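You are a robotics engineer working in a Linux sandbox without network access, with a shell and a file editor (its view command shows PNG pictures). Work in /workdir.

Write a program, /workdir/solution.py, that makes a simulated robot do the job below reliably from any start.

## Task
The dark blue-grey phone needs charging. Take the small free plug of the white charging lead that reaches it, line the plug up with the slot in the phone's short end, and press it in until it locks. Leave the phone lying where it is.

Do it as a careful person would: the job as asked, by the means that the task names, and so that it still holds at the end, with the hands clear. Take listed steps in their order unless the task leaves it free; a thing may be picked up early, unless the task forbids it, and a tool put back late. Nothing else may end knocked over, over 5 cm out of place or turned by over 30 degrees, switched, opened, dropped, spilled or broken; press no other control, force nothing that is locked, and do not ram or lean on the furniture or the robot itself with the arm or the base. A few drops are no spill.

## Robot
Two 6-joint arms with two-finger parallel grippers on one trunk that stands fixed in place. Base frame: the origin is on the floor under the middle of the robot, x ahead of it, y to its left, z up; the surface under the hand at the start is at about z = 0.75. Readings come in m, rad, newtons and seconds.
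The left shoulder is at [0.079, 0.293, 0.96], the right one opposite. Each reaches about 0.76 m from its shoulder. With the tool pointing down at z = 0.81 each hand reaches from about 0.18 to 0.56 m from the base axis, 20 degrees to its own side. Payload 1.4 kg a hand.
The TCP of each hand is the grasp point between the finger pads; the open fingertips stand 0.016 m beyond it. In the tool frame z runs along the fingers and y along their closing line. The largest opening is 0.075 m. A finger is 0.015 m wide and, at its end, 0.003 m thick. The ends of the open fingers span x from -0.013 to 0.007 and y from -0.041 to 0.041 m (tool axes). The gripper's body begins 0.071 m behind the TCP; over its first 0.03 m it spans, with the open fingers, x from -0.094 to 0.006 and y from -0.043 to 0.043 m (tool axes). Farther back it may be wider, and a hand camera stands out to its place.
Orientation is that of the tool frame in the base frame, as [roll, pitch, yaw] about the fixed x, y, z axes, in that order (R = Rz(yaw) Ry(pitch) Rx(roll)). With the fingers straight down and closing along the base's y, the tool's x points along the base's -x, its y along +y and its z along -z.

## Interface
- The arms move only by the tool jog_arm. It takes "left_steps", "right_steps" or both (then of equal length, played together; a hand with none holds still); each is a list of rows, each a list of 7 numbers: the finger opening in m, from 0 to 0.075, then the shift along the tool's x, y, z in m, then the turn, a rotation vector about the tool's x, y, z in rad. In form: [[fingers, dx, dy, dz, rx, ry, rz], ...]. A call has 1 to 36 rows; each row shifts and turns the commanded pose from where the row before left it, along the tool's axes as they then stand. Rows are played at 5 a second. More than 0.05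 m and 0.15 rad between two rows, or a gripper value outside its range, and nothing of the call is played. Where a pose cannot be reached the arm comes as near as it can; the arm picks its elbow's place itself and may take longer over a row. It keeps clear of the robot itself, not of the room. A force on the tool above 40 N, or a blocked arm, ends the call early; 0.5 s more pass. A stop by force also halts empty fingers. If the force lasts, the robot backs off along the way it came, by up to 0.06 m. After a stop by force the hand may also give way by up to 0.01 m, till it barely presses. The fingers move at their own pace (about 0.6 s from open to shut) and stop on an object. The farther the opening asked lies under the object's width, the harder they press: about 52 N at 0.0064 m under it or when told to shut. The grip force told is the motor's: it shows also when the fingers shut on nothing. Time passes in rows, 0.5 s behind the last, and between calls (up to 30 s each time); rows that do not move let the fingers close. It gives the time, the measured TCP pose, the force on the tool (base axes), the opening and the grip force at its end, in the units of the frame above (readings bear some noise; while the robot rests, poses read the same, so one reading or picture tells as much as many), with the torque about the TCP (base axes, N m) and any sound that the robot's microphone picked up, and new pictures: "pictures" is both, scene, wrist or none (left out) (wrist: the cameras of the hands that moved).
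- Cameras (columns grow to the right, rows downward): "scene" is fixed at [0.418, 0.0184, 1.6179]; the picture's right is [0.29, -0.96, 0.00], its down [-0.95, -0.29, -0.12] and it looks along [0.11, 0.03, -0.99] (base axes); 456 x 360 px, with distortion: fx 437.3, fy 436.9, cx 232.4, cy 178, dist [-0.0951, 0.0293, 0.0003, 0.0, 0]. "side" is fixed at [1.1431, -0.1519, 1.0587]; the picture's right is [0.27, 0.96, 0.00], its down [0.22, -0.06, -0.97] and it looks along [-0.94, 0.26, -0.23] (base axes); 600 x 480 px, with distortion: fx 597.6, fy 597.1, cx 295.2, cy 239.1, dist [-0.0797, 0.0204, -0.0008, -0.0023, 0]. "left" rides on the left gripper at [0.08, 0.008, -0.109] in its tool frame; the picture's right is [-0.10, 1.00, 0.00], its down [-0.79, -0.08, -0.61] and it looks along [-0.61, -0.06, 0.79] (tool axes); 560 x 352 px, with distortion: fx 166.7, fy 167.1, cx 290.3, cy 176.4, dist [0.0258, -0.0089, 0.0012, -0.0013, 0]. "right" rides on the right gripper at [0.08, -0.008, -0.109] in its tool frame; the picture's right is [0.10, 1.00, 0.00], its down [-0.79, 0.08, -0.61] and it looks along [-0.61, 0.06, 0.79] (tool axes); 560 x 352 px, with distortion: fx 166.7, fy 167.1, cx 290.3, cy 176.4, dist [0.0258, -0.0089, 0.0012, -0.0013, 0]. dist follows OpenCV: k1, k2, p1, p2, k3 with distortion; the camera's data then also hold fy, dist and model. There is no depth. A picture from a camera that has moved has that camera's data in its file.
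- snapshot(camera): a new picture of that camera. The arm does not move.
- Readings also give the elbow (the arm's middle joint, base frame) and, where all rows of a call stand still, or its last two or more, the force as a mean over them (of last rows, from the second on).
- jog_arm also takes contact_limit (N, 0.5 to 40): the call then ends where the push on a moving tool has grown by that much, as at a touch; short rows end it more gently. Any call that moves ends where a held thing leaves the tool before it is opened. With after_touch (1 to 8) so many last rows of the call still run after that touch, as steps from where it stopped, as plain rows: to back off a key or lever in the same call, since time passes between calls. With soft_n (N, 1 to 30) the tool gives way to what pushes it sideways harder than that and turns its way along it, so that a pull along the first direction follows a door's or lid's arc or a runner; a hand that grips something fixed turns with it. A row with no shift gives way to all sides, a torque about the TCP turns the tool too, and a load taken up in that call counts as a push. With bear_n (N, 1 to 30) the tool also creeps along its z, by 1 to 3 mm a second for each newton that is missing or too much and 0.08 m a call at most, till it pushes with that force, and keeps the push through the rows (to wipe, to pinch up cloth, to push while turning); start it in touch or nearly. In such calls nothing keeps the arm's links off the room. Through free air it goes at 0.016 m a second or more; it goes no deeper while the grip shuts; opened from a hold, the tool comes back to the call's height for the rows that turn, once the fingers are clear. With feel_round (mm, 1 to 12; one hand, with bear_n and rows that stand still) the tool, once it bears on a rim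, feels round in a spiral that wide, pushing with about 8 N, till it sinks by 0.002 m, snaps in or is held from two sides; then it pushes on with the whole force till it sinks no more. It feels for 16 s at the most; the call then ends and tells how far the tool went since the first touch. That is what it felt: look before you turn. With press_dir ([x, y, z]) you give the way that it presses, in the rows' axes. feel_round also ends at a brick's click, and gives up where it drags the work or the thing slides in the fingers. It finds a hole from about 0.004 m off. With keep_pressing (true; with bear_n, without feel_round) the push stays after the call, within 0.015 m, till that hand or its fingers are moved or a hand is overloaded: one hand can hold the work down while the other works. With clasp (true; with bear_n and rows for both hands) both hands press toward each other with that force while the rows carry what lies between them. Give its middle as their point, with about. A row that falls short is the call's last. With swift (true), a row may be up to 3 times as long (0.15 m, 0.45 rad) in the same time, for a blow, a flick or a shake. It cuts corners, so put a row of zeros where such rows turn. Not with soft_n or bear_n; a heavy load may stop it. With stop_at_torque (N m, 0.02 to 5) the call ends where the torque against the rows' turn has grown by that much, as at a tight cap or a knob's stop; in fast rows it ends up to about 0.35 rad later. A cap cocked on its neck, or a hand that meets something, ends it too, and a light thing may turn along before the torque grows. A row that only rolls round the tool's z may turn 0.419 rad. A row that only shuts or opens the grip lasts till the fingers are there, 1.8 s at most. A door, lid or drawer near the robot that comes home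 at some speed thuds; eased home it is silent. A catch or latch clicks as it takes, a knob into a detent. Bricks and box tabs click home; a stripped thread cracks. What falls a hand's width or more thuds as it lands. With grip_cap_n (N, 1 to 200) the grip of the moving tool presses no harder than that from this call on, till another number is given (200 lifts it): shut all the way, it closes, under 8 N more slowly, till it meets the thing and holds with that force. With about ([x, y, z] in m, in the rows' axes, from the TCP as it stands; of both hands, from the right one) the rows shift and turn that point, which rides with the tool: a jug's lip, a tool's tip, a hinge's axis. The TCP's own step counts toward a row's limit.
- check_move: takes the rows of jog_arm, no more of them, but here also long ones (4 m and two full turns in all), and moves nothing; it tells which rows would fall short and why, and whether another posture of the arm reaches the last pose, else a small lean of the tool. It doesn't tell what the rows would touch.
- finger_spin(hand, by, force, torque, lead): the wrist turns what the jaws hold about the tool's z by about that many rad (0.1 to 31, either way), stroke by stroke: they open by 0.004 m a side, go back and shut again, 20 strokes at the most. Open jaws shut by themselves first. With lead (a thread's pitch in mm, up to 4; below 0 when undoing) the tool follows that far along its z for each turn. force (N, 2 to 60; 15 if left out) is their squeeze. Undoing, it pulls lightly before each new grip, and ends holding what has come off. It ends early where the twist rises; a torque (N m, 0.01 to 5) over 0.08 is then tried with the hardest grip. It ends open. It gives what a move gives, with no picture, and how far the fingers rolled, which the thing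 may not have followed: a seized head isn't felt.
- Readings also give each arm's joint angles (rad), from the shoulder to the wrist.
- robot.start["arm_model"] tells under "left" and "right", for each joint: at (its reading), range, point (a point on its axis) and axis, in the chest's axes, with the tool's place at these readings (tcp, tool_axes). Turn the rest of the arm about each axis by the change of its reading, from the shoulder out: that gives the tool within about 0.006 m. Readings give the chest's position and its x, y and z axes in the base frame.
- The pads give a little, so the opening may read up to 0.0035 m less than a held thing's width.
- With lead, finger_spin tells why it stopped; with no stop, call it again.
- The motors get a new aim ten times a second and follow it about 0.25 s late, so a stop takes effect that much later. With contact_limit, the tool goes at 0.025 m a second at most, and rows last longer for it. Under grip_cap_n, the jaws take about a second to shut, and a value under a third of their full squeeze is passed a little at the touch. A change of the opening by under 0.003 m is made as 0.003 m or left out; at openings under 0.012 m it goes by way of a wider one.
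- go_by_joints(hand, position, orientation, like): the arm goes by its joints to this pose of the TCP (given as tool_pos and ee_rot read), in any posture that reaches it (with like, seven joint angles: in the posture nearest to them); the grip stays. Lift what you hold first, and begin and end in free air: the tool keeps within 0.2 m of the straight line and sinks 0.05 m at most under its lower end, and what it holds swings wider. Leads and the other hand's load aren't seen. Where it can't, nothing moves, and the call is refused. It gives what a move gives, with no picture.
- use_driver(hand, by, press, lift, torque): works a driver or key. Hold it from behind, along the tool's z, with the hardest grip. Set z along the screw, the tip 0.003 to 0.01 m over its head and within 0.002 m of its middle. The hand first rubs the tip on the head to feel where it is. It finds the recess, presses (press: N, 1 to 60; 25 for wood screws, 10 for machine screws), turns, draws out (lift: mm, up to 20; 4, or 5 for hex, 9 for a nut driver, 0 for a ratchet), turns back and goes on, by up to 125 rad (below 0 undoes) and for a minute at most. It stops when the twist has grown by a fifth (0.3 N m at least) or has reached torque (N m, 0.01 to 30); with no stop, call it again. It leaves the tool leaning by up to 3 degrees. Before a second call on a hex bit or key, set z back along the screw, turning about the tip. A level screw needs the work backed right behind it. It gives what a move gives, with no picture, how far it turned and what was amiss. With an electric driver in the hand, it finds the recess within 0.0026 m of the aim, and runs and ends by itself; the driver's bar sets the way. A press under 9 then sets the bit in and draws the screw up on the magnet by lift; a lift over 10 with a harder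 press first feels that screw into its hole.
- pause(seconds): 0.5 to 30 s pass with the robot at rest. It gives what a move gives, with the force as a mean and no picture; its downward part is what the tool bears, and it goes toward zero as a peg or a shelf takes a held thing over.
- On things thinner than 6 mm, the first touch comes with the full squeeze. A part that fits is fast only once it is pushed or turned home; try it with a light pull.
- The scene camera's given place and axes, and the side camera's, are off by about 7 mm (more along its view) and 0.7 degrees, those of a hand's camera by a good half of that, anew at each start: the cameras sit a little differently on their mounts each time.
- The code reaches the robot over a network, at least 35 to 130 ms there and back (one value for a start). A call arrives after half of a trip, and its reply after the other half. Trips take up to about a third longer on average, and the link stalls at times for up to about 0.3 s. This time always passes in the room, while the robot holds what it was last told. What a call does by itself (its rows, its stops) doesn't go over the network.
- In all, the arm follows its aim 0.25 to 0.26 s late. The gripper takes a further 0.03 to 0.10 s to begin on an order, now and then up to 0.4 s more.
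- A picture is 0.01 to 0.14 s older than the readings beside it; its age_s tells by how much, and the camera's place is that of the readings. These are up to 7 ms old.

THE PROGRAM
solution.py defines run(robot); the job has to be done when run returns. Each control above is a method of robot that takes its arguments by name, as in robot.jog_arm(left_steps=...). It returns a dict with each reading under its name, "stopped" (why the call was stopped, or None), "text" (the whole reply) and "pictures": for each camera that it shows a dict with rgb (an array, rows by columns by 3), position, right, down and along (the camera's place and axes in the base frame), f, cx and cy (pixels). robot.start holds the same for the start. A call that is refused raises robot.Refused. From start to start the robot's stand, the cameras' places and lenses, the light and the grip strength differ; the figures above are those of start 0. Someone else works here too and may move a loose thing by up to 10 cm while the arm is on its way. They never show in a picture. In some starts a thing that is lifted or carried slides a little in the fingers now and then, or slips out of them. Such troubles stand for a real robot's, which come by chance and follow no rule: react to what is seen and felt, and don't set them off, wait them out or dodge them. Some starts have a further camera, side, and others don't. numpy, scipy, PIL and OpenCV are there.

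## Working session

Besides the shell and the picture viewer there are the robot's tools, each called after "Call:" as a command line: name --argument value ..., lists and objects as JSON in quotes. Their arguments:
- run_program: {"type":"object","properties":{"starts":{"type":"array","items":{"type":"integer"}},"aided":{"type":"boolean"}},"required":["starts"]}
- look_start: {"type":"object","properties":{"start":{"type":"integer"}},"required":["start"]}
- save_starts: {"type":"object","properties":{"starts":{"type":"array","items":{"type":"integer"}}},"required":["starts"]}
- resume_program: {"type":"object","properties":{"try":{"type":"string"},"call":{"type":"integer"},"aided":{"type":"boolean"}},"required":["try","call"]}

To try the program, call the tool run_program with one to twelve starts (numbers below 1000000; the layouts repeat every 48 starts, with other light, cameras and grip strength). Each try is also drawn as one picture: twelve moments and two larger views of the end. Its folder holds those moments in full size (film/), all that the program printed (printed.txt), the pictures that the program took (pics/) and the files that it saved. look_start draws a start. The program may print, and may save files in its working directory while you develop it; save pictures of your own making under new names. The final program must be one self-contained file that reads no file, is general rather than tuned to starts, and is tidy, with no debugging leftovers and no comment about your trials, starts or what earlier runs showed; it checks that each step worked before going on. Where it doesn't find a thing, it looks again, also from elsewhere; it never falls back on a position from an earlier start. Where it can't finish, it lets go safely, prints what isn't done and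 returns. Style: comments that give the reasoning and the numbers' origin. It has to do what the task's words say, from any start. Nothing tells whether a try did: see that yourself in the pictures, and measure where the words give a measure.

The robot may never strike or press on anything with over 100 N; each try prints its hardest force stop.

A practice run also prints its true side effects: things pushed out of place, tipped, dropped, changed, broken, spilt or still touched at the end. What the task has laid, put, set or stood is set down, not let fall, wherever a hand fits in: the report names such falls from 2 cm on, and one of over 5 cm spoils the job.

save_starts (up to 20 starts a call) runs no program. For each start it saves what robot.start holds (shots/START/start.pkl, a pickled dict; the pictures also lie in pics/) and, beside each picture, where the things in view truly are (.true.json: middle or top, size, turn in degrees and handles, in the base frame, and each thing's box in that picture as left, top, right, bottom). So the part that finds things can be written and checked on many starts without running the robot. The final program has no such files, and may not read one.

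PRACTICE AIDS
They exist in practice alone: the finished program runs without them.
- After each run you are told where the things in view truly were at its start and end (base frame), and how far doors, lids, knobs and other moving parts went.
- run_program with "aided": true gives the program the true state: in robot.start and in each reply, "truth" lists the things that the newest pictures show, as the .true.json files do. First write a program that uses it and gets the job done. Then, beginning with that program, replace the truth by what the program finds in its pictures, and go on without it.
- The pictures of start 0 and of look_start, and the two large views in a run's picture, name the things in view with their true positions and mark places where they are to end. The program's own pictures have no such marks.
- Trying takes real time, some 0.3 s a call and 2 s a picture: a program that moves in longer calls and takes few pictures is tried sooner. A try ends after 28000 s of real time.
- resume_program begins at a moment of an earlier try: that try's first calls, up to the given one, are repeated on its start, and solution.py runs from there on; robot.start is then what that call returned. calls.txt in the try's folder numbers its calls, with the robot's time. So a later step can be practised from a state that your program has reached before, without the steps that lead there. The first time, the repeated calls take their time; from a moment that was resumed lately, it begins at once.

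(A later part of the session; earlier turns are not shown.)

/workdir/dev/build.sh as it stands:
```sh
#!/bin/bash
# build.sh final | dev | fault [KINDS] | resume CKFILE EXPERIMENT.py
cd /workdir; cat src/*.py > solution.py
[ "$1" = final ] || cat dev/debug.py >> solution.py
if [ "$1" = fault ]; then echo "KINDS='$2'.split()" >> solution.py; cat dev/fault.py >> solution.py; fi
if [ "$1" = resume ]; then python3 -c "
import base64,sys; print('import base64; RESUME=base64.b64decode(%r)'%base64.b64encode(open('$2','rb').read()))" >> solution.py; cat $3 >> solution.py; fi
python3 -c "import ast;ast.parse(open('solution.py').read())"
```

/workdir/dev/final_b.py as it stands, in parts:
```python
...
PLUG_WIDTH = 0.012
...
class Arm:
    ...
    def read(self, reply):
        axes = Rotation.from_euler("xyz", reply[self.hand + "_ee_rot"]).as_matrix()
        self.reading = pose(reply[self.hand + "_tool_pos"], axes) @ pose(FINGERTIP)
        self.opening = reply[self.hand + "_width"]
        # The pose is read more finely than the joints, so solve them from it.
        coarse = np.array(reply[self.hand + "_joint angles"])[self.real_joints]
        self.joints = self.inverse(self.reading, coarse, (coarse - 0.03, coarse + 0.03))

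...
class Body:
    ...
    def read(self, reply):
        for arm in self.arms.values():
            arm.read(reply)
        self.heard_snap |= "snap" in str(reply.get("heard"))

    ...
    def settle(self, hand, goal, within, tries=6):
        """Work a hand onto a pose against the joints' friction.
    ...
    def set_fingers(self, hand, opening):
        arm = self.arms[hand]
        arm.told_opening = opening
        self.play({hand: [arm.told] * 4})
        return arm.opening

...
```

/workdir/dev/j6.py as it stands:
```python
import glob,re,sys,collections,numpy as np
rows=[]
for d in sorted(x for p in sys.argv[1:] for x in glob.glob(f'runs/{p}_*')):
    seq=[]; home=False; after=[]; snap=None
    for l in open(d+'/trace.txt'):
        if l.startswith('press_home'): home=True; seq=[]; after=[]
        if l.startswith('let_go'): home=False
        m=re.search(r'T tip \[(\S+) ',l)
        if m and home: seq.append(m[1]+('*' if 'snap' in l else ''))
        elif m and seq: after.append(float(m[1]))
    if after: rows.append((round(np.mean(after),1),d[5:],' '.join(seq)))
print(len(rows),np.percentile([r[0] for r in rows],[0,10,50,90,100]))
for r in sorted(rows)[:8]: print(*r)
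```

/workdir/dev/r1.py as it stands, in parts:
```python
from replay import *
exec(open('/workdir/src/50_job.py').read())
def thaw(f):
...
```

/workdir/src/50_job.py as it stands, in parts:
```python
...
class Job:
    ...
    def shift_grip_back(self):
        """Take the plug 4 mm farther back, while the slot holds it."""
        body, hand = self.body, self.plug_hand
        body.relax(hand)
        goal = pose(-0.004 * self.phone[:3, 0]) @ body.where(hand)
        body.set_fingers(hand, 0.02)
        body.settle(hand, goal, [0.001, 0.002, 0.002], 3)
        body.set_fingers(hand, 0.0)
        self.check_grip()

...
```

Call:
run_program --starts '[5034,15,16,17,18,19,20,22,24,27]' --aided true

```text
start 5034: the program ran to its end; ended at 291 s after 188 calls; force stops 0; side effects: none; picture: runs/069_start5034/film.png
truly, at the start (base frame, m): phone lead plug middle [0.59, 0.08, 0.753], turned -90.0 degrees; phone middle [0.53, 0.013, 0.754], turned 180.0 degrees; ink pad middle [0.534, -0.448, 0.757], turned -94.0 degrees
truly, at the end (base frame, m): phone lead plug middle [0.529, -0.067, 0.754], turned 1.0 degrees; phone middle [0.527, 0.017, 0.754], turned -179.0 degrees; ink pad middle [0.534, -0.448, 0.757], turned -94.0 degrees; storage box lid middle [0.687, 0.366, 0.827], turned to 182.3 degrees (shut 0.0, open 182.0); ink pad lid middle [0.61, -0.453, 0.753], turned to 179.5 degrees (shut 0.0, open 180.0); storage box middle [0.678, 0.511, 0.798], turned -87.0 degrees
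truly, parts that move: storage box lid turns from 0 (shut) to 182 (open) degrees: 182.3 at the start, 182.3 to 182.3 on the way, 182.3 at the end; ink pad lid turns from 0 (shut) to 180 (open) degrees: 179.5 at the start, 179.5 to 179.5 on the way, 179.5 at the end
[31 touch_down<grip_plug 6/11] Setback: x
[54 travel<hold_phone 1/2] Setback: x
[102 press<feel_into_slot 4/15] Setback: x
[105 set_fingers<let_go_of_plug<let_go 1/4] Setback: x
[111 set_fingers<let_go_of_phone<let_go 2/4] Setback: x
Plugged in.

start 15: the program ran to its end; ended at 414 s after 235 calls; force stops 0; side effects: none; picture: runs/069_start15/film.png
truly, at the start (base frame, m): phone lead plug middle [0.64, 0.13, 0.753], turned -90.0 degrees; phone middle [0.58, 0.063, 0.754], turned -180.0 degrees; ink pad middle [0.584, -0.397, 0.757], turned -94.0 degrees
truly, at the end (base frame, m): phone lead plug middle [0.576, -0.02, 0.754], turned 0.0 degrees; phone middle [0.575, 0.063, 0.754], turned 180.0 degrees; ink pad middle [0.584, -0.397, 0.757], turned -94.0 degrees; ink pad lid middle [0.66, -0.403, 0.753], turned to 179.5 degrees (shut 0.0, open 180.0); storage box lid middle [0.737, 0.416, 0.827], turned to 182.3 degrees (shut 0.0, open 182.0)
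truly, parts that move: ink pad lid turns from 0 (shut) to 180 (open) degrees: 179.5 at the start, 179.5 to 179.5 on the way, 179.5 at the end; storage box lid turns from 0 (shut) to 182 (open) degrees: 182.3 at the start, 182.3 to 182.3 on the way, 182.3 at the end
[13 set_fingers<grip_plug 4/4] Setback: x
[51 set_fingers<grip_plug 1/4] Setback: x
[84 set_fingers<hold_phone 3/4] Setback: x
[90 set_fingers<let_go_of_plug<lay_plug<let_go 1/4] Setback: x
[153 press<press_home 1/3] Setback: x
Plugged in.

start 16: the program ran to its end; ended at 127 s after 69 calls; force stops 0; side effects: none; picture: runs/069_start16/film.png
truly, at the start (base frame, m): phone lead plug middle [0.59, 0.03, 0.753], turned -90.0 degrees; phone middle [0.53, -0.037, 0.754], turned 180.0 degrees; storage box lid middle [0.687, 0.316, 0.827], turned to 182.3 degrees (shut 0.0, open 182.0)
truly, at the end (base frame, m): phone lead plug middle [0.528, -0.118, 0.754], turned 1.0 degrees; phone middle [0.526, -0.035, 0.754], turned -179.0 degrees; ink pad middle [0.534, -0.498, 0.757], turned -94.0 degrees; storage box lid middle [0.687, 0.316, 0.827], turned to 182.3 degrees (shut 0.0, open 182.0); ink pad lid middle [0.61, -0.503, 0.753], turned to 179.5 degrees (shut 0.0, open 180.0); storage box middle [0.678, 0.461, 0.798], turned -87.0 degrees
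truly, parts that move: storage box lid turns from 0 (shut) to 182 (open) degrees: 182.3 at the start, 182.3 to 182.3 on the way, 182.3 at the end; ink pad lid turns from 0 (shut) to 180 (open) degrees: 179.5 at the start, 179.5 to 179.5 on the way, 179.5 at the end
[54 relax<let_go_of_plug 1/1] Setback: x
Plugged in.

start 17: the program ran to its end; ended at 209 s after 120 calls; force stops 0; side effects: none; picture: runs/069_start17/film.png
truly, at the start (base frame, m): phone lead plug middle [0.64, 0.08, 0.753], turned -90.0 degrees; phone middle [0.58, 0.013, 0.754], turned 180.0 degrees
truly, at the end (base frame, m): phone lead plug middle [0.582, -0.069, 0.754], turned 1.0 degrees; phone middle [0.58, 0.015, 0.754], turned -179.0 degrees; ink pad middle [0.584, -0.448, 0.757], turned -94.0 degrees; ink pad lid middle [0.66, -0.453, 0.753], turned to 179.5 degrees (shut 0.0, open 180.0); storage box lid middle [0.737, 0.366, 0.827], turned to 182.3 degrees (shut 0.0, open 182.0)
truly, parts that move: ink pad lid turns from 0 (shut) to 180 (open) degrees: 179.5 at the start, 179.5 to 179.5 on the way, 179.5 at the end; storage box lid turns from 0 (shut) to 182 (open) degrees: 182.3 at the start, 182.3 to 182.3 on the way, 182.3 at the end
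[40 travel<hold_phone 10/11] Setback: x
[103 set_fingers<shift_grip_back 4/4] Setback: x
Plugged in.

start 18: the program ran to its end; ended at 196 s after 115 calls; force stops 0; side effects: none; picture: runs/069_start18/film.png
truly, at the start (base frame, m): phone lead plug middle [0.54, 0.08, 0.753], turned -90.0 degrees; phone middle [0.48, 0.013, 0.754], turned 180.0 degrees; storage box lid middle [0.637, 0.366, 0.827], turned to 182.3 degrees (shut 0.0, open 182.0)
truly, at the end (base frame, m): phone lead plug middle [0.478, -0.07, 0.754], turned 0.0 degrees; phone middle [0.477, 0.013, 0.754], turned -179.0 degrees; ink pad middle [0.484, -0.448, 0.757], turned -94.0 degrees; storage box lid middle [0.637, 0.366, 0.827], turned to 182.3 degrees (shut 0.0, open 182.0); ink pad lid middle [0.56, -0.453, 0.753], turned to 179.5 degrees (shut 0.0, open 180.0); storage box middle [0.628, 0.511, 0.798], turned -87.0 degrees; rubber stamp middle [0.7, -0.43, 0.789], turned -82.0 degrees
truly, parts that move: storage box lid turns from 0 (shut) to 182 (open) degrees: 182.3 at the start, 182.3 to 182.3 on the way, 182.3 at the end; ink pad lid turns from 0 (shut) to 180 (open) degrees: 179.5 at the start, 179.5 to 179.5 on the way, 179.5 at the end
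[13 set_fingers<grip_plug 4/4] Setback: x
[41 set_fingers<hold_phone 2/4] Setback: x
[103 set_fingers<let_go_of_phone 4/4] Setback: x
Plugged in.

start 19: the program ran to its end; ended at 227 s after 148 calls; force stops 0; side effects: none; picture: runs/069_start19/film.png
truly, at the start (base frame, m): phone lead plug middle [0.59, 0.08, 0.753], turned -90.0 degrees; phone middle [0.53, 0.013, 0.754], turned 180.0 degrees; storage box lid middle [0.687, 0.366, 0.827], turned to 182.3 degrees (shut 0.0, open 182.0); ink pad middle [0.534, -0.448, 0.757], turned -94.0 degrees
truly, at the end (base frame, m): phone lead plug middle [0.528, -0.068, 0.754], turned 1.0 degrees; phone middle [0.526, 0.015, 0.754], turned -179.0 degrees; ink pad middle [0.534, -0.448, 0.757], turned -94.0 degrees; ink pad lid middle [0.61, -0.453, 0.753], turned to 179.5 degrees (shut 0.0, open 180.0); storage box lid middle [0.687, 0.366, 0.827], turned to 182.3 degrees (shut 0.0, open 182.0); storage box middle [0.678, 0.511, 0.798], turned -87.0 degrees
truly, parts that move: storage box lid turns from 0 (shut) to 182 (open) degrees: 182.3 at the start, 182.3 to 182.3 on the way, 182.3 at the end; ink pad lid turns from 0 (shut) to 180 (open) degrees: 179.5 at the start, 179.5 to 179.5 on the way, 179.5 at the end
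[30 touch_down<grip_plug 8/11] Setback: x
[32 travel<raise_hand<let_go 4/5] Setback: x
[74 set_fingers<hold_phone 2/4] Setback: x
[80 set_fingers<let_go_of_plug<lay_plug<let_go 3/4] Setback: x
[83 set_fingers<let_go_of_plug<let_go 4/4] Setback: x
Plugged in.

start 20: the program ran to its end; ended at 233 s after 128 calls; force stops 0; side effects: none; picture: runs/069_start20/film.png
truly, at the start (base frame, m): phone lead plug middle [0.64, 0.13, 0.753], turned -90.0 degrees; phone middle [0.58, 0.063, 0.754], turned 180.0 degrees; ink pad middle [0.584, -0.398, 0.757], turned -94.0 degrees
truly, at the end (base frame, m): phone lead plug middle [0.583, -0.017, 0.754], turned 2.0 degrees; phone middle [0.58, 0.066, 0.754], turned -178.0 degrees; ink pad middle [0.584, -0.398, 0.757], turned -94.0 degrees; ink pad lid middle [0.66, -0.403, 0.753], turned to 179.5 degrees (shut 0.0, open 180.0); storage box lid middle [0.737, 0.416, 0.827], turned to 182.3 degrees (shut 0.0, open 182.0)
truly, parts that move: ink pad lid turns from 0 (shut) to 180 (open) degrees: 179.5 at the start, 179.5 to 179.5 on the way, 179.5 at the end; storage box lid turns from 0 (shut) to 182 (open) degrees: 182.3 at the start, 182.3 to 182.3 on the way, 182.3 at the end
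[37 travel<hold_phone 4/12] Setback: x
[106 set_fingers<shift_grip_back 1/4] Setback: x
Plugged in.

start 22: the program ran to its end; ended at 293 s after 162 calls; force stops 0; side effects: none; picture: runs/069_start22/film.png
truly, at the start (base frame, m): phone lead plug middle [0.64, 0.08, 0.753], turned -90.0 degrees; phone middle [0.58, 0.013, 0.754], turned 180.0 degrees
truly, at the end (base frame, m): phone lead plug middle [0.58, -0.07, 0.754], turned 1.0 degrees; phone middle [0.578, 0.013, 0.754], turned -179.0 degrees; ink pad middle [0.584, -0.448, 0.757], turned -94.0 degrees; ink pad lid middle [0.66, -0.453, 0.753], turned to 179.5 degrees (shut 0.0, open 180.0); storage box lid middle [0.737, 0.366, 0.827], turned to 182.3 degrees (shut 0.0, open 182.0)
truly, parts that move: ink pad lid turns from 0 (shut) to 180 (open) degrees: 179.5 at the start, 179.5 to 179.5 on the way, 179.5 at the end; storage box lid turns from 0 (shut) to 182 (open) degrees: 182.3 at the start, 182.3 to 182.3 on the way, 182.3 at the end
[14 set_fingers<grip_plug 1/4] Setback: x
[17 travel<raise_hand<let_go 5/5] Setback: x
[49 settle<grip_plug 1/1] Setback: x
[75 set_fingers<hold_phone 4/4] Setback: x
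[81 set_fingers<let_go_of_plug<lay_plug<let_go 3/4] Setback: x
Plugged in.

start 24: the program ran to its end; ended at 267 s after 161 calls; force stops 0; side effects: none; picture: runs/069_start24/film.png
truly, at the start (base frame, m): phone lead plug middle [0.59, 0.08, 0.753], turned -90.0 degrees; phone middle [0.53, 0.013, 0.754], turned 180.0 degrees; storage box lid middle [0.687, 0.366, 0.827], turned to 182.3 degrees (shut 0.0, open 182.0)
truly, at the end (base frame, m): phone lead plug middle [0.53, -0.069, 0.754], turned 2.0 degrees; phone middle [0.527, 0.014, 0.754], turned -178.0 degrees; ink pad middle [0.534, -0.448, 0.757], turned -94.0 degrees; ink pad lid middle [0.61, -0.453, 0.753], turned to 179.5 degrees (shut 0.0, open 180.0); storage box lid middle [0.687, 0.366, 0.827], turned to 182.3 degrees (shut 0.0, open 182.0); storage box middle [0.678, 0.511, 0.798], turned -87.0 degrees
truly, parts that move: storage box lid turns from 0 (shut) to 182 (open) degrees: 182.3 at the start, 182.3 to 182.3 on the way, 182.3 at the end; ink pad lid turns from 0 (shut) to 180 (open) degrees: 179.5 at the start, 179.5 to 179.5 on the way, 179.5 at the end
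[2 travel<park<survey 1/6] Setback: x
[12 travel<grip_plug 2/5] Setback: x
[24 touch_down<grip_plug 3/11] Setback: x
[62 set_fingers<grip_plug 1/4] Setback: x
[94 set_fingers<hold_phone 3/4] Setback: x
Plugged in.

start 27: the program ran to its end; ended at 253 s after 142 calls; force stops 1, the hardest at 40 N; side effects: none; picture: runs/069_start27/film.png
truly, at the start (base frame, m): phone lead plug middle [0.64, 0.08, 0.753], turned -90.0 degrees; phone middle [0.58, 0.013, 0.754], turned 180.0 degrees
truly, at the end (base frame, m): phone lead plug middle [0.58, -0.067, 0.754], turned 1.0 degrees; phone middle [0.578, 0.016, 0.754], turned -179.0 degrees; ink pad middle [0.584, -0.448, 0.757], turned -94.0 degrees; ink pad lid middle [0.66, -0.453, 0.753], turned to 179.5 degrees (shut 0.0, open 180.0); storage box lid middle [0.737, 0.366, 0.827], turned to 182.3 degrees (shut 0.0, open 182.0)
truly, parts that move: ink pad lid turns from 0 (shut) to 180 (open) degrees: 179.5 at the start, 179.5 to 179.5 on the way, 179.5 at the end; storage box lid turns from 0 (shut) to 182 (open) degrees: 182.3 at the start, 182.3 to 182.3 on the way, 182.3 at the end
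[19 set_fingers<let_go_of_plug<lay_plug 2/4] Setback: x
Setback: stopped in row 16 (left hand): the force on the tool passed its limit at 40 N (the readings are from after the stop); the commanded pose is now the measured one
[55 set_fingers<let_go_of_plug<lay_plug<let_go 1/4] Setback: x
[122 set_fingers<shift_grip_back 4/4] Setback: x
[130 set_fingers<let_go_of_phone<let_go 3/4] Setback: x
Plugged in.
```

```bash
cd /workdir; grep -l thud runs/069_*/trace.txt; grep -B12 -A1 -m1 'passed its limit' runs/069_start27/trace.txt | cut -c1-260; python3 dev/j6.py 066 069
```

```text
   40 pause {'seconds': 1.0}
   41 snapshot {'camera': 'left'}
      fit phone_outline 0.96 0.96 depth -inf L[2.7 -2.9 2.0][-2.5 -1.5 -0.6] R[-0.6 -9.6 -0.8][-0.9 -1.0 -0.0] ph [582.6 6.4] 89.5 plug [515.1 -36.4][31.6 5.4]
   42 t70 l6 [54.4 2.9 10.1] l43.7 r-0.7 h-179.9 lead [  3  23 -34  25   5   1] d5 q3 0.50 F[2.2 -0.3 0.8] w74.7 tip [-25.6 2.8 28.1] T tip [-23.8 1.1 27.2] y-10 p-2 ph [580.0 13.0 754.0] 0 90 z28-35/9
settle
   43 t71 l4 [54.4 3.0 10.0] l43.7 r-0.7 h-179.9 lead [  2  25 -31  21   4  -1] d6 q3 0.51 F[2.1 -0.1 1.5] w74.7 tip [-25.7 2.7 28.1] T tip [-23.8 1.1 27.2] y-10 p-2 ph [580.0 13.0 754.0] 0 90 z28-35/9
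   44 t72 l4 [54.5 3.2 9.8] l43.8 r-0.5 h-180.0 lead [  1  33 -46  30   3  -1] d6 q3 0.53 F[1.2 0.4 1.3] w74.7 tip [-25.7 2.6 28.1] T tip [-23.8 1.1 27.2] y-10 p-2 ph [580.0 13.0 754.0] 0 90 z28-35/9
   45 t74 l4 [54.5 3.2 9.8] l43.8 r-0.5 h-180.0 lead [  0  32 -44  29   2  -2] d7 q3 0.53 F[1.2 0.4 0.9] w74.7 tip [-25.7 2.6 28.1] T tip [-23.8 1.1 27.2] y-10 p-2 ph [580.0 13.0 754.0] 0 90 z28-35/9
   46 t75 l4 [54.9 3.2 10.2] l43.7 r-0.7 h-179.9 lead [  0  29 -35  22  -1  -5] d7 q3 0.52 F[-2.9 1.0 0.3] w74.7 tip [-25.7 2.5 28.1] T tip [-23.8 1.1 27.2] y-10 p-2 ph [580.0 13.0 754.0] 0 90 z28-35/9
   47 t76 l4 [55.1 3.2 10.1] l43.7 r-0.7 h-179.9 lead [ -1  25 -28  17  -3  -6] d6 q3 0.52 F[-3.3 0.9 1.8] w74.7 tip [-25.7 2.5 28.1] T tip [-23.8 1.1 27.2] y-10 p-2 ph [580.0 13.0 754.0] 0 90 z28-35/9
   48 t78 l4 [55.9 3.0 10.2] l43.9 r-0.8 h-179.8 lead [  2  26 -31  19  -1  -7] d7 q3 0.52 F[-2.8 0.4 0.3] w74.7 tip [-25.7 2.5 28.1] T tip [-23.8 1.1 27.2] y-10 p-2 ph [580.0 13.0 754.0] 0 90 z28-35/9
touch_down
   49 t82 l17 [54.1 0.8 1.3] l45.0 r-0.1 h179.9 lead [  7  44 -15   6  23  -4] d23 q3 0.55 F[4.7 -0.8 0.5] w74.7 tip [-25.7 2.4 28.1] T tip [-24.8 1.1 27.2] y-10 p-2 ph [580.0 13.0 754.0] 0 90 z28-35/9 stopped in row 16 (left hand): the force on the tool passe
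let_go
19 [5.8 5.9 6.2 6.5 6.5]
5.8 069_start24 1.5 2.4 2.5 3.5 6.4* 5.5
5.9 066_start108 6.5 6.5 5.5
5.9 069_start17 2.5 2.5 3.5 6.5* 6.5 6.5 6.5 6.5
6.0 069_start27 2.5 2.5 3.5 6.5* 6.5 5.5 5.5 5.5 5.5 5.5 5.5 5.5
6.1 066_start46 6.5 6.5 5.5
6.2 066_start1028 6.3 6.3 6.3
6.2 069_start15 6.4 5.4 6.4
6.2 069_start19 2.5 3.5 6.5* 6.5
```

```bash
cd /workdir; python3 - <<'E'
p='src/50_job.py'; s=open(p).read()
s=s.replace('''        """Take the plug 4 mm farther back, while the slot holds it."""
''','''        """While the slot holds the plug, grip it farther back by the 4 mm that a grip may be off."""
''')
s=s.replace('''        """While the slot holds the plug, grip it farther back by the 4 mm that a grip may be off."""
''','''        """While the slot holds the plug, take it farther back by the 4 mm a grip may be off."""
''')
s=s.replace('''        body.set_fingers(hand, 0.02)
        body.settle(hand, goal''','''        body.set_fingers(hand, PLUG_WIDTH + 0.008)
        body.settle(hand, goal''')
open(p,'w').write(s)
E
dev/build.sh final; cp solution.py dev/final_c.py; diff dev/final_b.py solution.py; awk 'length>100' solution.py | wc -l; python3 -m pyflakes solution.py 2>&1 | head
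```

```text
1103d1102
<         self.body.heard_snap = False
1113a1113,1127
>     def fingers_clear_of_phone(self):
>         fingertips = carry(inv(self.phone), self.body.where(self.plug_hand)[:3, 3])
>         # At the height of the phone's back, the leaning fingers stand out beyond their tips.
>         return SLOT[0] - fingertips[0] > PHONE_HEIGHT / np.tan(np.radians(LEAN))
> 
>     def shift_grip_back(self):
>         """While the slot holds the plug, take it farther back by the 4 mm a grip may be off."""
>         body, hand = self.body, self.plug_hand
>         body.relax(hand)
>         goal = pose(-0.004 * self.phone[:3, 0]) @ body.where(hand)
>         body.set_fingers(hand, PLUG_WIDTH + 0.008)
>         body.settle(hand, goal, [0.001, 0.002, 0.002], 3)
>         body.set_fingers(hand, 0.0)
>         self.check_grip()
> 
1144a1159
>         self.body.heard_snap = False
1145a1161,1164
>         if not self.fingers_clear_of_phone():
>             # They may have stopped the push; the catch can take a millimetre short of home.
>             self.shift_grip_back()
>             self.press_home()
1165c1184,1187
<         for hand in HANDS:
---
>         for hand, arm in self.body.arms.items():
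>             if arm.told_opening == 0:
>                 # A stop came as the fingers were shutting; they must not carry anything off.
>                 self.body.set_fingers(hand, min(arm.opening + 0.025, WIDE_OPEN))
0
python3.13: No module named pyflakes
```

Call:
run_program --starts '[480,481,482,483,484,485,487,510,514,519,523,527]'

```text
start 480: the program ran to its end; ended at 183 s after 98 calls; force stops 0; side effects: none; picture: runs/070_start480/film.png
truly, at the start (base frame, m): phone lead plug middle [0.64, 0.13, 0.753], turned -90.0 degrees; phone middle [0.58, 0.063, 0.754], turned -180.0 degrees; ink pad middle [0.584, -0.397, 0.757], turned -94.0 degrees
truly, at the end (base frame, m): phone lead plug middle [0.58, -0.018, 0.754], turned 1.0 degrees; phone middle [0.579, 0.065, 0.754], turned -179.0 degrees; ink pad middle [0.584, -0.397, 0.757], turned -94.0 degrees; ink pad lid middle [0.66, -0.403, 0.753], turned to 179.5 degrees (shut 0.0, open 180.0); storage box lid middle [0.737, 0.416, 0.827], turned to 182.3 degrees (shut 0.0, open 182.0)
truly, parts that move: ink pad lid turns from 0 (shut) to 180 (open) degrees: 179.5 at the start, 179.5 to 179.5 on the way, 179.5 at the end; storage box lid turns from 0 (shut) to 182 (open) degrees: 182.3 at the start, 182.3 to 182.3 on the way, 182.3 at the end
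Plugged in.

start 481: the program ran to its end; ended at 114 s after 62 calls; force stops 0; side effects: none; picture: runs/070_start481/film.png
truly, at the start (base frame, m): phone lead plug middle [0.59, 0.03, 0.753], turned -90.0 degrees; phone middle [0.53, -0.037, 0.754], turned 180.0 degrees; storage box lid middle [0.687, 0.316, 0.827], turned to 182.3 degrees (shut 0.0, open 182.0)
truly, at the end (base frame, m): phone lead plug middle [0.53, -0.119, 0.754], turned 0.0 degrees; phone middle [0.53, -0.036, 0.754], turned 180.0 degrees; ink pad middle [0.534, -0.498, 0.757], turned -94.0 degrees; storage box lid middle [0.687, 0.316, 0.827], turned to 182.3 degrees (shut 0.0, open 182.0); ink pad lid middle [0.61, -0.503, 0.753], turned to 179.5 degrees (shut 0.0, open 180.0); storage box middle [0.678, 0.461, 0.798], turned -87.0 degrees
truly, parts that move: storage box lid turns from 0 (shut) to 182 (open) degrees: 182.3 at the start, 182.3 to 182.3 on the way, 182.3 at the end; ink pad lid turns from 0 (shut) to 180 (open) degrees: 179.5 at the start, 179.5 to 179.5 on the way, 179.5 at the end
Plugged in.

start 482: the program ran to its end; ended at 181 s after 94 calls; force stops 0; side effects: none; picture: runs/070_start482/film.png
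truly, at the start (base frame, m): phone lead plug middle [0.64, 0.08, 0.753], turned -90.0 degrees; phone middle [0.58, 0.013, 0.754], turned 180.0 degrees; storage box lid middle [0.737, 0.366, 0.827], turned to 182.3 degrees (shut 0.0, open 182.0)
truly, at the end (base frame, m): phone lead plug middle [0.58, -0.073, 0.754], turned 0.0 degrees; phone middle [0.579, 0.01, 0.754], turned -180.0 degrees; ink pad middle [0.584, -0.448, 0.757], turned -94.0 degrees; ink pad lid middle [0.66, -0.453, 0.753], turned to 179.5 degrees (shut 0.0, open 180.0); storage box lid middle [0.737, 0.366, 0.827], turned to 182.3 degrees (shut 0.0, open 182.0)
truly, parts that move: storage box lid turns from 0 (shut) to 182 (open) degrees: 182.3 at the start, 182.3 to 182.3 on the way, 182.3 at the end; ink pad lid turns from 0 (shut) to 180 (open) degrees: 179.5 at the start, 179.5 to 179.5 on the way, 179.5 at the end
Plugged in.

start 483: the program ran to its end; ended at 122 s after 61 calls; force stops 0; side effects: none; picture: runs/070_start483/film.png
truly, at the start (base frame, m): phone lead plug middle [0.54, 0.08, 0.753], turned -90.0 degrees; phone middle [0.48, 0.013, 0.754], turned 180.0 degrees; storage box lid middle [0.637, 0.366, 0.827], turned to 182.3 degrees (shut 0.0, open 182.0)
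truly, at the end (base frame, m): phone lead plug middle [0.48, -0.067, 0.754], turned 0.0 degrees; phone middle [0.479, 0.016, 0.754], turned -179.0 degrees; ink pad middle [0.484, -0.448, 0.757], turned -94.0 degrees; storage box lid middle [0.637, 0.366, 0.827], turned to 182.3 degrees (shut 0.0, open 182.0); ink pad lid middle [0.56, -0.453, 0.753], turned to 179.5 degrees (shut 0.0, open 180.0); storage box middle [0.628, 0.511, 0.798], turned -87.0 degrees; rubber stamp middle [0.7, -0.43, 0.789], turned -82.0 degrees
truly, parts that move: storage box lid turns from 0 (shut) to 182 (open) degrees: 182.3 at the start, 182.3 to 182.3 on the way, 182.3 at the end; ink pad lid turns from 0 (shut) to 180 (open) degrees: 179.5 at the start, 179.5 to 179.5 on the way, 179.5 at the end
Plugged in.

start 484: the program ran to its end; ended at 138 s after 75 calls; force stops 0; side effects: none; picture: runs/070_start484/film.png
truly, at the start (base frame, m): phone lead plug middle [0.59, 0.08, 0.753], turned -90.0 degrees; phone middle [0.53, 0.013, 0.754], turned 180.0 degrees; ink pad middle [0.534, -0.448, 0.757], turned -94.0 degrees; ink pad lid middle [0.61, -0.453, 0.753], turned to 179.5 degrees (shut 0.0, open 180.0)
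truly, at the end (base frame, m): phone lead plug middle [0.53, -0.069, 0.754], turned 2.0 degrees; phone middle [0.527, 0.014, 0.754], turned -178.0 degrees; ink pad middle [0.534, -0.448, 0.757], turned -94.0 degrees; storage box lid middle [0.687, 0.366, 0.827], turned to 182.3 degrees (shut 0.0, open 182.0); ink pad lid middle [0.61, -0.453, 0.753], turned to 179.5 degrees (shut 0.0, open 180.0); storage box middle [0.678, 0.511, 0.798], turned -87.0 degrees
truly, parts that move: ink pad lid turns from 0 (shut) to 180 (open) degrees: 179.5 at the start, 179.5 to 179.5 on the way, 179.5 at the end; storage box lid turns from 0 (shut) to 182 (open) degrees: 182.3 at the start, 182.3 to 182.3 on the way, 182.3 at the end
Plugged in.

start 485: the program ran to its end; ended at 171 s after 93 calls; force stops 0; side effects: none; picture: runs/070_start485/film.png
truly, at the start (base frame, m): phone lead plug middle [0.64, 0.13, 0.753], turned -90.0 degrees; phone middle [0.58, 0.063, 0.754], turned 180.0 degrees
truly, at the end (base frame, m): phone lead plug middle [0.581, -0.018, 0.754], turned 0.0 degrees; phone middle [0.58, 0.065, 0.754], turned -180.0 degrees; ink pad middle [0.584, -0.398, 0.757], turned -94.0 degrees; ink pad lid middle [0.66, -0.403, 0.753], turned to 179.5 degrees (shut 0.0, open 180.0); storage box lid middle [0.737, 0.416, 0.827], turned to 182.3 degrees (shut 0.0, open 182.0)
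truly, parts that move: ink pad lid turns from 0 (shut) to 180 (open) degrees: 179.5 at the start, 179.5 to 179.5 on the way, 179.5 at the end; storage box lid turns from 0 (shut) to 182 (open) degrees: 182.3 at the start, 182.3 to 182.3 on the way, 182.3 at the end
Plugged in.

start 487: the program ran to its end; ended at 168 s after 89 calls; force stops 0; side effects: none; picture: runs/070_start487/film.png
truly, at the start (base frame, m): phone lead plug middle [0.64, 0.08, 0.753], turned -90.0 degrees; phone middle [0.58, 0.013, 0.754], turned 180.0 degrees; storage box lid middle [0.737, 0.366, 0.827], turned to 182.3 degrees (shut 0.0, open 182.0)
truly, at the end (base frame, m): phone lead plug middle [0.582, -0.069, 0.754], turned 0.0 degrees; phone middle [0.581, 0.014, 0.754], turned -180.0 degrees; ink pad middle [0.584, -0.448, 0.757], turned -94.0 degrees; ink pad lid middle [0.66, -0.453, 0.753], turned to 179.5 degrees (shut 0.0, open 180.0); storage box lid middle [0.737, 0.366, 0.827], turned to 182.3 degrees (shut 0.0, open 182.0)
truly, parts that move: storage box lid turns from 0 (shut) to 182 (open) degrees: 182.3 at the start, 182.3 to 182.3 on the way, 182.3 at the end; ink pad lid turns from 0 (shut) to 180 (open) degrees: 179.5 at the start, 179.5 to 179.5 on the way, 179.5 at the end
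Plugged in.

start 510: the program ran to its end; ended at 109 s after 60 calls; force stops 0; side effects: none; picture: runs/070_start510/film.png
truly, at the start (base frame, m): phone lead plug middle [0.59, 0.03, 0.753], turned -90.0 degrees; phone middle [0.53, -0.037, 0.754], turned 180.0 degrees; ink pad middle [0.534, -0.498, 0.757], turned -94.0 degrees; storage box lid middle [0.687, 0.316, 0.827], turned to 182.3 degrees (shut 0.0, open 182.0)
truly, at the end (base frame, m): phone lead plug middle [0.529, -0.119, 0.754], turned 0.0 degrees; phone middle [0.529, -0.036, 0.754], turned -180.0 degrees; ink pad middle [0.534, -0.498, 0.757], turned -94.0 degrees; storage box lid middle [0.687, 0.316, 0.827], turned to 182.3 degrees (shut 0.0, open 182.0); ink pad lid middle [0.61, -0.503, 0.753], turned to 179.5 degrees (shut 0.0, open 180.0); storage box middle [0.678, 0.461, 0.798], turned -87.0 degrees
truly, parts that move: storage box lid turns from 0 (shut) to 182 (open) degrees: 182.3 at the start, 182.3 to 182.3 on the way, 182.3 at the end; ink pad lid turns from 0 (shut) to 180 (open) degrees: 179.5 at the start, 179.5 to 179.5 on the way, 179.5 at the end
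Plugged in.

start 514: the program ran to its end; ended at 109 s after 59 calls; force stops 0; side effects: none; picture: runs/070_start514/film.png
truly, at the start (base frame, m): phone lead plug middle [0.54, 0.08, 0.753], turned -90.0 degrees; phone middle [0.48, 0.013, 0.754], turned 180.0 degrees; ink pad middle [0.484, -0.448, 0.757], turned -94.0 degrees; storage box lid middle [0.637, 0.366, 0.827], turned to 182.3 degrees (shut 0.0, open 182.0)
truly, at the end (base frame, m): phone lead plug middle [0.478, -0.069, 0.754], turned 0.0 degrees; phone middle [0.477, 0.014, 0.754], turned -180.0 degrees; ink pad middle [0.484, -0.448, 0.757], turned -94.0 degrees; storage box lid middle [0.637, 0.366, 0.827], turned to 182.3 degrees (shut 0.0, open 182.0); ink pad lid middle [0.56, -0.453, 0.753], turned to 179.5 degrees (shut 0.0, open 180.0); storage box middle [0.628, 0.511, 0.798], turned -87.0 degrees; rubber stamp middle [0.7, -0.43, 0.789], turned -82.0 degrees
truly, parts that move: storage box lid turns from 0 (shut) to 182 (open) degrees: 182.3 at the start, 182.3 to 182.3 on the way, 182.3 at the end; ink pad lid turns from 0 (shut) to 180 (open) degrees: 179.5 at the start, 179.5 to 179.5 on the way, 179.5 at the end
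Plugged in.

start 519: the program ran to its end; ended at 154 s after 88 calls; force stops 0; side effects: none; picture: runs/070_start519/film.png
truly, at the start (base frame, m): phone lead plug middle [0.59, 0.08, 0.753], turned -90.0 degrees; phone middle [0.53, 0.013, 0.754], turned 180.0 degrees
truly, at the end (base frame, m): phone lead plug middle [0.53, -0.067, 0.754], turned 0.0 degrees; phone middle [0.53, 0.016, 0.754], turned -180.0 degrees; ink pad middle [0.534, -0.448, 0.757], turned -94.0 degrees; ink pad lid middle [0.61, -0.453, 0.753], turned to 179.5 degrees (shut 0.0, open 180.0); storage box lid middle [0.687, 0.366, 0.827], turned to 182.3 degrees (shut 0.0, open 182.0); storage box middle [0.678, 0.511, 0.798], turned -87.0 degrees
truly, parts that move: ink pad lid turns from 0 (shut) to 180 (open) degrees: 179.5 at the start, 179.5 to 179.5 on the way, 179.5 at the end; storage box lid turns from 0 (shut) to 182 (open) degrees: 182.3 at the start, 182.3 to 182.3 on the way, 182.3 at the end
Plugged in.

start 523: the program ran to its end; ended at 113 s after 61 calls; force stops 0; side effects: none; picture: runs/070_start523/film.png
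truly, at the start (base frame, m): phone lead plug middle [0.59, 0.08, 0.753], turned -90.0 degrees; phone middle [0.53, 0.013, 0.754], turned 180.0 degrees
truly, at the end (base frame, m): phone lead plug middle [0.528, -0.069, 0.754], turned 1.0 degrees; phone middle [0.527, 0.014, 0.754], turned -179.0 degrees; ink pad middle [0.534, -0.448, 0.757], turned -94.0 degrees; ink pad lid middle [0.61, -0.453, 0.753], turned to 179.5 degrees (shut 0.0, open 180.0); storage box lid middle [0.687, 0.366, 0.827], turned to 182.3 degrees (shut 0.0, open 182.0); storage box middle [0.678, 0.511, 0.798], turned -87.0 degrees
truly, parts that move: storage box lid turns from 0 (shut) to 182 (open) degrees: 182.3 at the start, 182.3 to 182.3 on the way, 182.3 at the end; ink pad lid turns from 0 (shut) to 180 (open) degrees: 179.5 at the start, 179.5 to 179.5 on the way, 179.5 at the end
Plugged in.

start 527: the program ran to its end; ended at 139 s after 79 calls; force stops 0; side effects: none; picture: runs/070_start527/film.png
truly, at the start (base frame, m): phone lead plug middle [0.59, 0.08, 0.753], turned -90.0 degrees; phone middle [0.53, 0.013, 0.754], turned 180.0 degrees; ink pad middle [0.534, -0.448, 0.757], turned -94.0 degrees; ink pad lid middle [0.61, -0.453, 0.753], turned to 179.5 degrees (shut 0.0, open 180.0)
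truly, at the end (base frame, m): phone lead plug middle [0.528, -0.07, 0.754], turned 0.0 degrees; phone middle [0.528, 0.014, 0.754], turned -180.0 degrees; ink pad middle [0.534, -0.448, 0.757], turned -94.0 degrees; ink pad lid middle [0.61, -0.453, 0.753], turned to 179.5 degrees (shut 0.0, open 180.0); storage box lid middle [0.687, 0.366, 0.827], turned to 182.3 degrees (shut 0.0, open 182.0); storage box middle [0.678, 0.511, 0.798], turned -87.0 degrees
truly, parts that move: ink pad lid turns from 0 (shut) to 180 (open) degrees: 179.5 at the start, 179.5 to 179.5 on the way, 179.5 at the end; storage box lid turns from 0 (shut) to 182 (open) degrees: 182.3 at the start, 182.3 to 182.3 on the way, 182.3 at the end
Plugged in.
```

```bash
cd /workdir; cmp solution.py dev/final_c.py
```

```text
(no output)
```

Call:
run_program --starts '[61237,148802,275519,333904,419066,487731,562248,640175,709993,788420,861357,954682]'

```text
start 61237: the program ran to its end; ended at 149 s after 87 calls; force stops 0; side effects: none; picture: runs/071_start61237/film.png
truly, at the start (base frame, m): phone lead plug middle [0.59, 0.08, 0.753], turned -90.0 degrees; phone middle [0.53, 0.013, 0.754], turned 180.0 degrees; memo note middle [0.558, 0.693, 0.75], its own corners [[0.538, 0.643, 0.75], [0.608, 0.674, 0.75], [0.577, 0.743, 0.75], [0.507, 0.713, 0.75]], 100% lying open
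truly, at the end (base frame, m): phone lead plug middle [0.53, -0.069, 0.754], turned 1.0 degrees; phone middle [0.528, 0.014, 0.754], turned -179.0 degrees; ink pad middle [0.534, -0.448, 0.757], turned -94.0 degrees; ink pad lid middle [0.61, -0.453, 0.753], turned to 179.5 degrees (shut 0.0, open 180.0); storage box lid middle [0.687, 0.366, 0.827], turned to 182.3 degrees (shut 0.0, open 182.0); storage box middle [0.678, 0.511, 0.798], turned -87.0 degrees
truly, parts that move: ink pad lid turns from 0 (shut) to 180 (open) degrees: 179.5 at the start, 179.5 to 179.5 on the way, 179.5 at the end; storage box lid turns from 0 (shut) to 182 (open) degrees: 182.3 at the start, 182.3 to 182.3 on the way, 182.3 at the end
Plugged in.

start 148802: the program ran to its end; ended at 173 s after 92 calls; force stops 0; side effects: none; picture: runs/071_start148802/film.png
truly, at the start (base frame, m): phone lead plug middle [0.64, 0.08, 0.753], turned -90.0 degrees; phone middle [0.58, 0.013, 0.754], turned -180.0 degrees
truly, at the end (base frame, m): phone lead plug middle [0.582, -0.068, 0.754], turned 0.0 degrees; phone middle [0.581, 0.015, 0.754], turned -180.0 degrees; ink pad middle [0.584, -0.447, 0.757], turned -94.0 degrees; ink pad lid middle [0.66, -0.453, 0.753], turned to 179.5 degrees (shut 0.0, open 180.0); storage box lid middle [0.737, 0.366, 0.827], turned to 182.3 degrees (shut 0.0, open 182.0)
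truly, parts that move: ink pad lid turns from 0 (shut) to 180 (open) degrees: 179.5 at the start, 179.5 to 179.5 on the way, 179.5 at the end; storage box lid turns from 0 (shut) to 182 (open) degrees: 182.3 at the start, 182.3 to 182.3 on the way, 182.3 at the end
Plugged in.

start 275519: the program ran to its end; ended at 159 s after 88 calls; force stops 0; side effects: none; picture: runs/071_start275519/film.png
truly, at the start (base frame, m): phone lead plug middle [0.59, 0.08, 0.753], turned -90.0 degrees; phone middle [0.53, 0.013, 0.754], turned -180.0 degrees
truly, at the end (base frame, m): phone lead plug middle [0.529, -0.067, 0.754], turned 0.0 degrees; phone middle [0.528, 0.016, 0.754], turned -179.0 degrees; ink pad middle [0.534, -0.447, 0.757], turned -94.0 degrees; ink pad lid middle [0.61, -0.453, 0.753], turned to 179.5 degrees (shut 0.0, open 180.0); storage box lid middle [0.687, 0.366, 0.827], turned to 182.3 degrees (shut 0.0, open 182.0); storage box middle [0.678, 0.511, 0.798], turned -87.0 degrees
truly, parts that move: ink pad lid turns from 0 (shut) to 180 (open) degrees: 179.5 at the start, 179.5 to 179.5 on the way, 179.5 at the end; storage box lid turns from 0 (shut) to 182 (open) degrees: 182.3 at the start, 182.3 to 182.3 on the way, 182.3 at the end
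Plugged in.

start 333904: the program ran to its end; ended at 108 s after 62 calls; force stops 0; side effects: none; picture: runs/071_start333904/film.png
truly, at the start (base frame, m): phone lead plug middle [0.59, 0.03, 0.753], turned -90.0 degrees; phone middle [0.53, -0.037, 0.754], turned 180.0 degrees
truly, at the end (base frame, m): phone lead plug middle [0.53, -0.117, 0.754], turned 0.0 degrees; phone middle [0.53, -0.034, 0.754], turned -180.0 degrees; ink pad middle [0.534, -0.498, 0.757], turned -94.0 degrees; storage box lid middle [0.687, 0.316, 0.827], turned to 182.3 degrees (shut 0.0, open 182.0); ink pad lid middle [0.61, -0.503, 0.753], turned to 179.5 degrees (shut 0.0, open 180.0); storage box middle [0.678, 0.461, 0.798], turned -87.0 degrees
truly, parts that move: storage box lid turns from 0 (shut) to 182 (open) degrees: 182.3 at the start, 182.3 to 182.3 on the way, 182.3 at the end; ink pad lid turns from 0 (shut) to 180 (open) degrees: 179.5 at the start, 179.5 to 179.5 on the way, 179.5 at the end
Plugged in.

start 419066: the program ran to its end; ended at 106 s after 60 calls; force stops 0; side effects: none; picture: runs/071_start419066/film.png
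truly, at the start (base frame, m): phone lead plug middle [0.59, 0.03, 0.753], turned -90.0 degrees; phone middle [0.53, -0.037, 0.754], turned 180.0 degrees; ink pad middle [0.534, -0.498, 0.757], turned -94.0 degrees
truly, at the end (base frame, m): phone lead plug middle [0.53, -0.119, 0.754], turned 1.0 degrees; phone middle [0.527, -0.036, 0.754], turned -178.0 degrees; ink pad middle [0.534, -0.498, 0.757], turned -94.0 degrees; storage box lid middle [0.687, 0.316, 0.827], turned to 182.3 degrees (shut 0.0, open 182.0); ink pad lid middle [0.61, -0.503, 0.753], turned to 179.5 degrees (shut 0.0, open 180.0); storage box middle [0.678, 0.461, 0.798], turned -87.0 degrees
truly, parts that move: storage box lid turns from 0 (shut) to 182 (open) degrees: 182.3 at the start, 182.3 to 182.3 on the way, 182.3 at the end; ink pad lid turns from 0 (shut) to 180 (open) degrees: 179.5 at the start, 179.5 to 179.5 on the way, 179.5 at the end
Plugged in.

start 487731: the program ran to its end; ended at 112 s after 64 calls; force stops 0; side effects: none; picture: runs/071_start487731/film.png
truly, at the start (base frame, m): phone lead plug middle [0.54, 0.08, 0.753], turned -90.0 degrees; phone middle [0.48, 0.013, 0.754], turned 180.0 degrees; storage box lid middle [0.637, 0.366, 0.827], turned to 182.3 degrees (shut 0.0, open 182.0); ink pad middle [0.484, -0.448, 0.757], turned -94.0 degrees
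truly, at the end (base frame, m): phone lead plug middle [0.479, -0.068, 0.754], turned 0.0 degrees; phone middle [0.479, 0.015, 0.754], turned 180.0 degrees; ink pad middle [0.484, -0.448, 0.757], turned -94.0 degrees; storage box lid middle [0.637, 0.366, 0.827], turned to 182.3 degrees (shut 0.0, open 182.0); ink pad lid middle [0.56, -0.453, 0.753], turned to 179.5 degrees (shut 0.0, open 180.0); storage box middle [0.628, 0.511, 0.798], turned -87.0 degrees; rubber stamp middle [0.7, -0.43, 0.789], turned -82.0 degrees
truly, parts that move: storage box lid turns from 0 (shut) to 182 (open) degrees: 182.3 at the start, 182.3 to 182.3 on the way, 182.3 at the end; ink pad lid turns from 0 (shut) to 180 (open) degrees: 179.5 at the start, 179.5 to 179.5 on the way, 179.5 at the end
Plugged in.

start 562248: the program ran to its end; ended at 119 s after 65 calls; force stops 0; side effects: none; picture: runs/071_start562248/film.png
truly, at the start (base frame, m): phone lead plug middle [0.59, 0.08, 0.753], turned -90.0 degrees; phone middle [0.53, 0.013, 0.754], turned 180.0 degrees; ink pad middle [0.534, -0.448, 0.757], turned -94.0 degrees
truly, at the end (base frame, m): phone lead plug middle [0.529, -0.069, 0.754], turned 0.0 degrees; phone middle [0.528, 0.014, 0.754], turned -180.0 degrees; ink pad middle [0.534, -0.448, 0.757], turned -94.0 degrees; ink pad lid middle [0.61, -0.453, 0.753], turned to 179.5 degrees (shut 0.0, open 180.0); storage box lid middle [0.687, 0.366, 0.827], turned to 182.3 degrees (shut 0.0, open 182.0); storage box middle [0.678, 0.511, 0.798], turned -87.0 degrees
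truly, parts that move: ink pad lid turns from 0 (shut) to 180 (open) degrees: 179.5 at the start, 179.5 to 179.5 on the way, 179.5 at the end; storage box lid turns from 0 (shut) to 182 (open) degrees: 182.3 at the start, 182.3 to 182.3 on the way, 182.3 at the end
Plugged in.

start 640175: the program ran to its end; ended at 128 s after 68 calls; force stops 0; side effects: none; picture: runs/071_start640175/film.png
truly, at the start (base frame, m): phone lead plug middle [0.59, 0.08, 0.753], turned -90.0 degrees; phone middle [0.53, 0.013, 0.754], turned -180.0 degrees; ink pad middle [0.534, -0.447, 0.757], turned -94.0 degrees
truly, at the end (base frame, m): phone lead plug middle [0.53, -0.068, 0.754], turned 1.0 degrees; phone middle [0.529, 0.015, 0.754], turned -179.0 degrees; ink pad middle [0.534, -0.447, 0.757], turned -94.0 degrees; ink pad lid middle [0.61, -0.453, 0.753], turned to 179.5 degrees (shut 0.0, open 180.0); storage box lid middle [0.687, 0.366, 0.827], turned to 182.3 degrees (shut 0.0, open 182.0); storage box middle [0.678, 0.511, 0.798], turned -87.0 degrees
truly, parts that move: storage box lid turns from 0 (shut) to 182 (open) degrees: 182.3 at the start, 182.3 to 182.3 on the way, 182.3 at the end; ink pad lid turns from 0 (shut) to 180 (open) degrees: 179.5 at the start, 179.5 to 179.5 on the way, 179.5 at the end
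Plugged in.

start 709993: the program ran to its end; ended at 169 s after 95 calls; force stops 0; side effects: none; picture: runs/071_start709993/film.png
truly, at the start (base frame, m): phone lead plug middle [0.64, 0.13, 0.753], turned -90.0 degrees; phone middle [0.58, 0.063, 0.754], turned 180.0 degrees
truly, at the end (base frame, m): phone lead plug middle [0.58, -0.018, 0.754], turned 1.0 degrees; phone middle [0.577, 0.065, 0.754], turned -178.0 degrees; ink pad middle [0.584, -0.398, 0.757], turned -94.0 degrees; ink pad lid middle [0.66, -0.403, 0.753], turned to 179.5 degrees (shut 0.0, open 180.0); storage box lid middle [0.737, 0.416, 0.827], turned to 182.3 degrees (shut 0.0, open 182.0)
truly, parts that move: ink pad lid turns from 0 (shut) to 180 (open) degrees: 179.5 at the start, 179.5 to 179.5 on the way, 179.5 at the end; storage box lid turns from 0 (shut) to 182 (open) degrees: 182.3 at the start, 182.3 to 182.3 on the way, 182.3 at the end
Plugged in.

start 788420: the program ran to its end; ended at 191 s after 111 calls; force stops 0; side effects: none; picture: runs/071_start788420/film.png
truly, at the start (base frame, m): phone lead plug middle [0.64, 0.13, 0.753], turned -90.0 degrees; phone middle [0.58, 0.063, 0.754], turned 180.0 degrees
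truly, at the end (base frame, m): phone lead plug middle [0.581, -0.017, 0.754], turned 1.0 degrees; phone middle [0.58, 0.066, 0.754], turned -179.0 degrees; ink pad middle [0.584, -0.398, 0.757], turned -94.0 degrees; ink pad lid middle [0.66, -0.403, 0.753], turned to 179.5 degrees (shut 0.0, open 180.0); storage box lid middle [0.737, 0.416, 0.827], turned to 182.3 degrees (shut 0.0, open 182.0)
truly, parts that move: ink pad lid turns from 0 (shut) to 180 (open) degrees: 179.5 at the start, 179.5 to 179.5 on the way, 179.5 at the end; storage box lid turns from 0 (shut) to 182 (open) degrees: 182.3 at the start, 182.3 to 182.3 on the way, 182.3 at the end
Plugged in.

start 861357: the program ran to its end; ended at 171 s after 98 calls; force stops 0; side effects: none; picture: runs/071_start861357/film.png
truly, at the start (base frame, m): phone lead plug middle [0.59, 0.08, 0.753], turned -90.0 degrees; phone middle [0.53, 0.013, 0.754], turned 180.0 degrees; ink pad middle [0.534, -0.448, 0.757], turned -94.0 degrees
truly, at the end (base frame, m): phone lead plug middle [0.53, -0.069, 0.754], turned 0.0 degrees; phone middle [0.529, 0.014, 0.754], turned -179.0 degrees; ink pad middle [0.534, -0.448, 0.757], turned -94.0 degrees; ink pad lid middle [0.61, -0.453, 0.753], turned to 179.5 degrees (shut 0.0, open 180.0); storage box lid middle [0.687, 0.366, 0.827], turned to 182.3 degrees (shut 0.0, open 182.0); storage box middle [0.678, 0.511, 0.798], turned -87.0 degrees
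truly, parts that move: ink pad lid turns from 0 (shut) to 180 (open) degrees: 179.5 at the start, 179.5 to 179.5 on the way, 179.5 at the end; storage box lid turns from 0 (shut) to 182 (open) degrees: 182.3 at the start, 182.3 to 182.3 on the way, 182.3 at the end
Plugged in.

start 954682: the program ran to its end; ended at 169 s after 88 calls; force stops 0; side effects: none; picture: runs/071_start954682/film.png
truly, at the start (base frame, m): phone lead plug middle [0.64, 0.13, 0.753], turned -90.0 degrees; phone middle [0.58, 0.063, 0.754], turned 180.0 degrees
truly, at the end (base frame, m): phone lead plug middle [0.583, -0.016, 0.754], turned 0.0 degrees; phone middle [0.583, 0.067, 0.754], turned -180.0 degrees; ink pad middle [0.584, -0.398, 0.757], turned -94.0 degrees; ink pad lid middle [0.66, -0.403, 0.753], turned to 179.5 degrees (shut 0.0, open 180.0); storage box lid middle [0.737, 0.416, 0.827], turned to 182.3 degrees (shut 0.0, open 182.0)
truly, parts that move: ink pad lid turns from 0 (shut) to 180 (open) degrees: 179.5 at the start, 179.5 to 179.5 on the way, 179.5 at the end; storage box lid turns from 0 (shut) to 182 (open) degrees: 182.3 at the start, 182.3 to 182.3 on the way, 182.3 at the end
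Plugged in.
```

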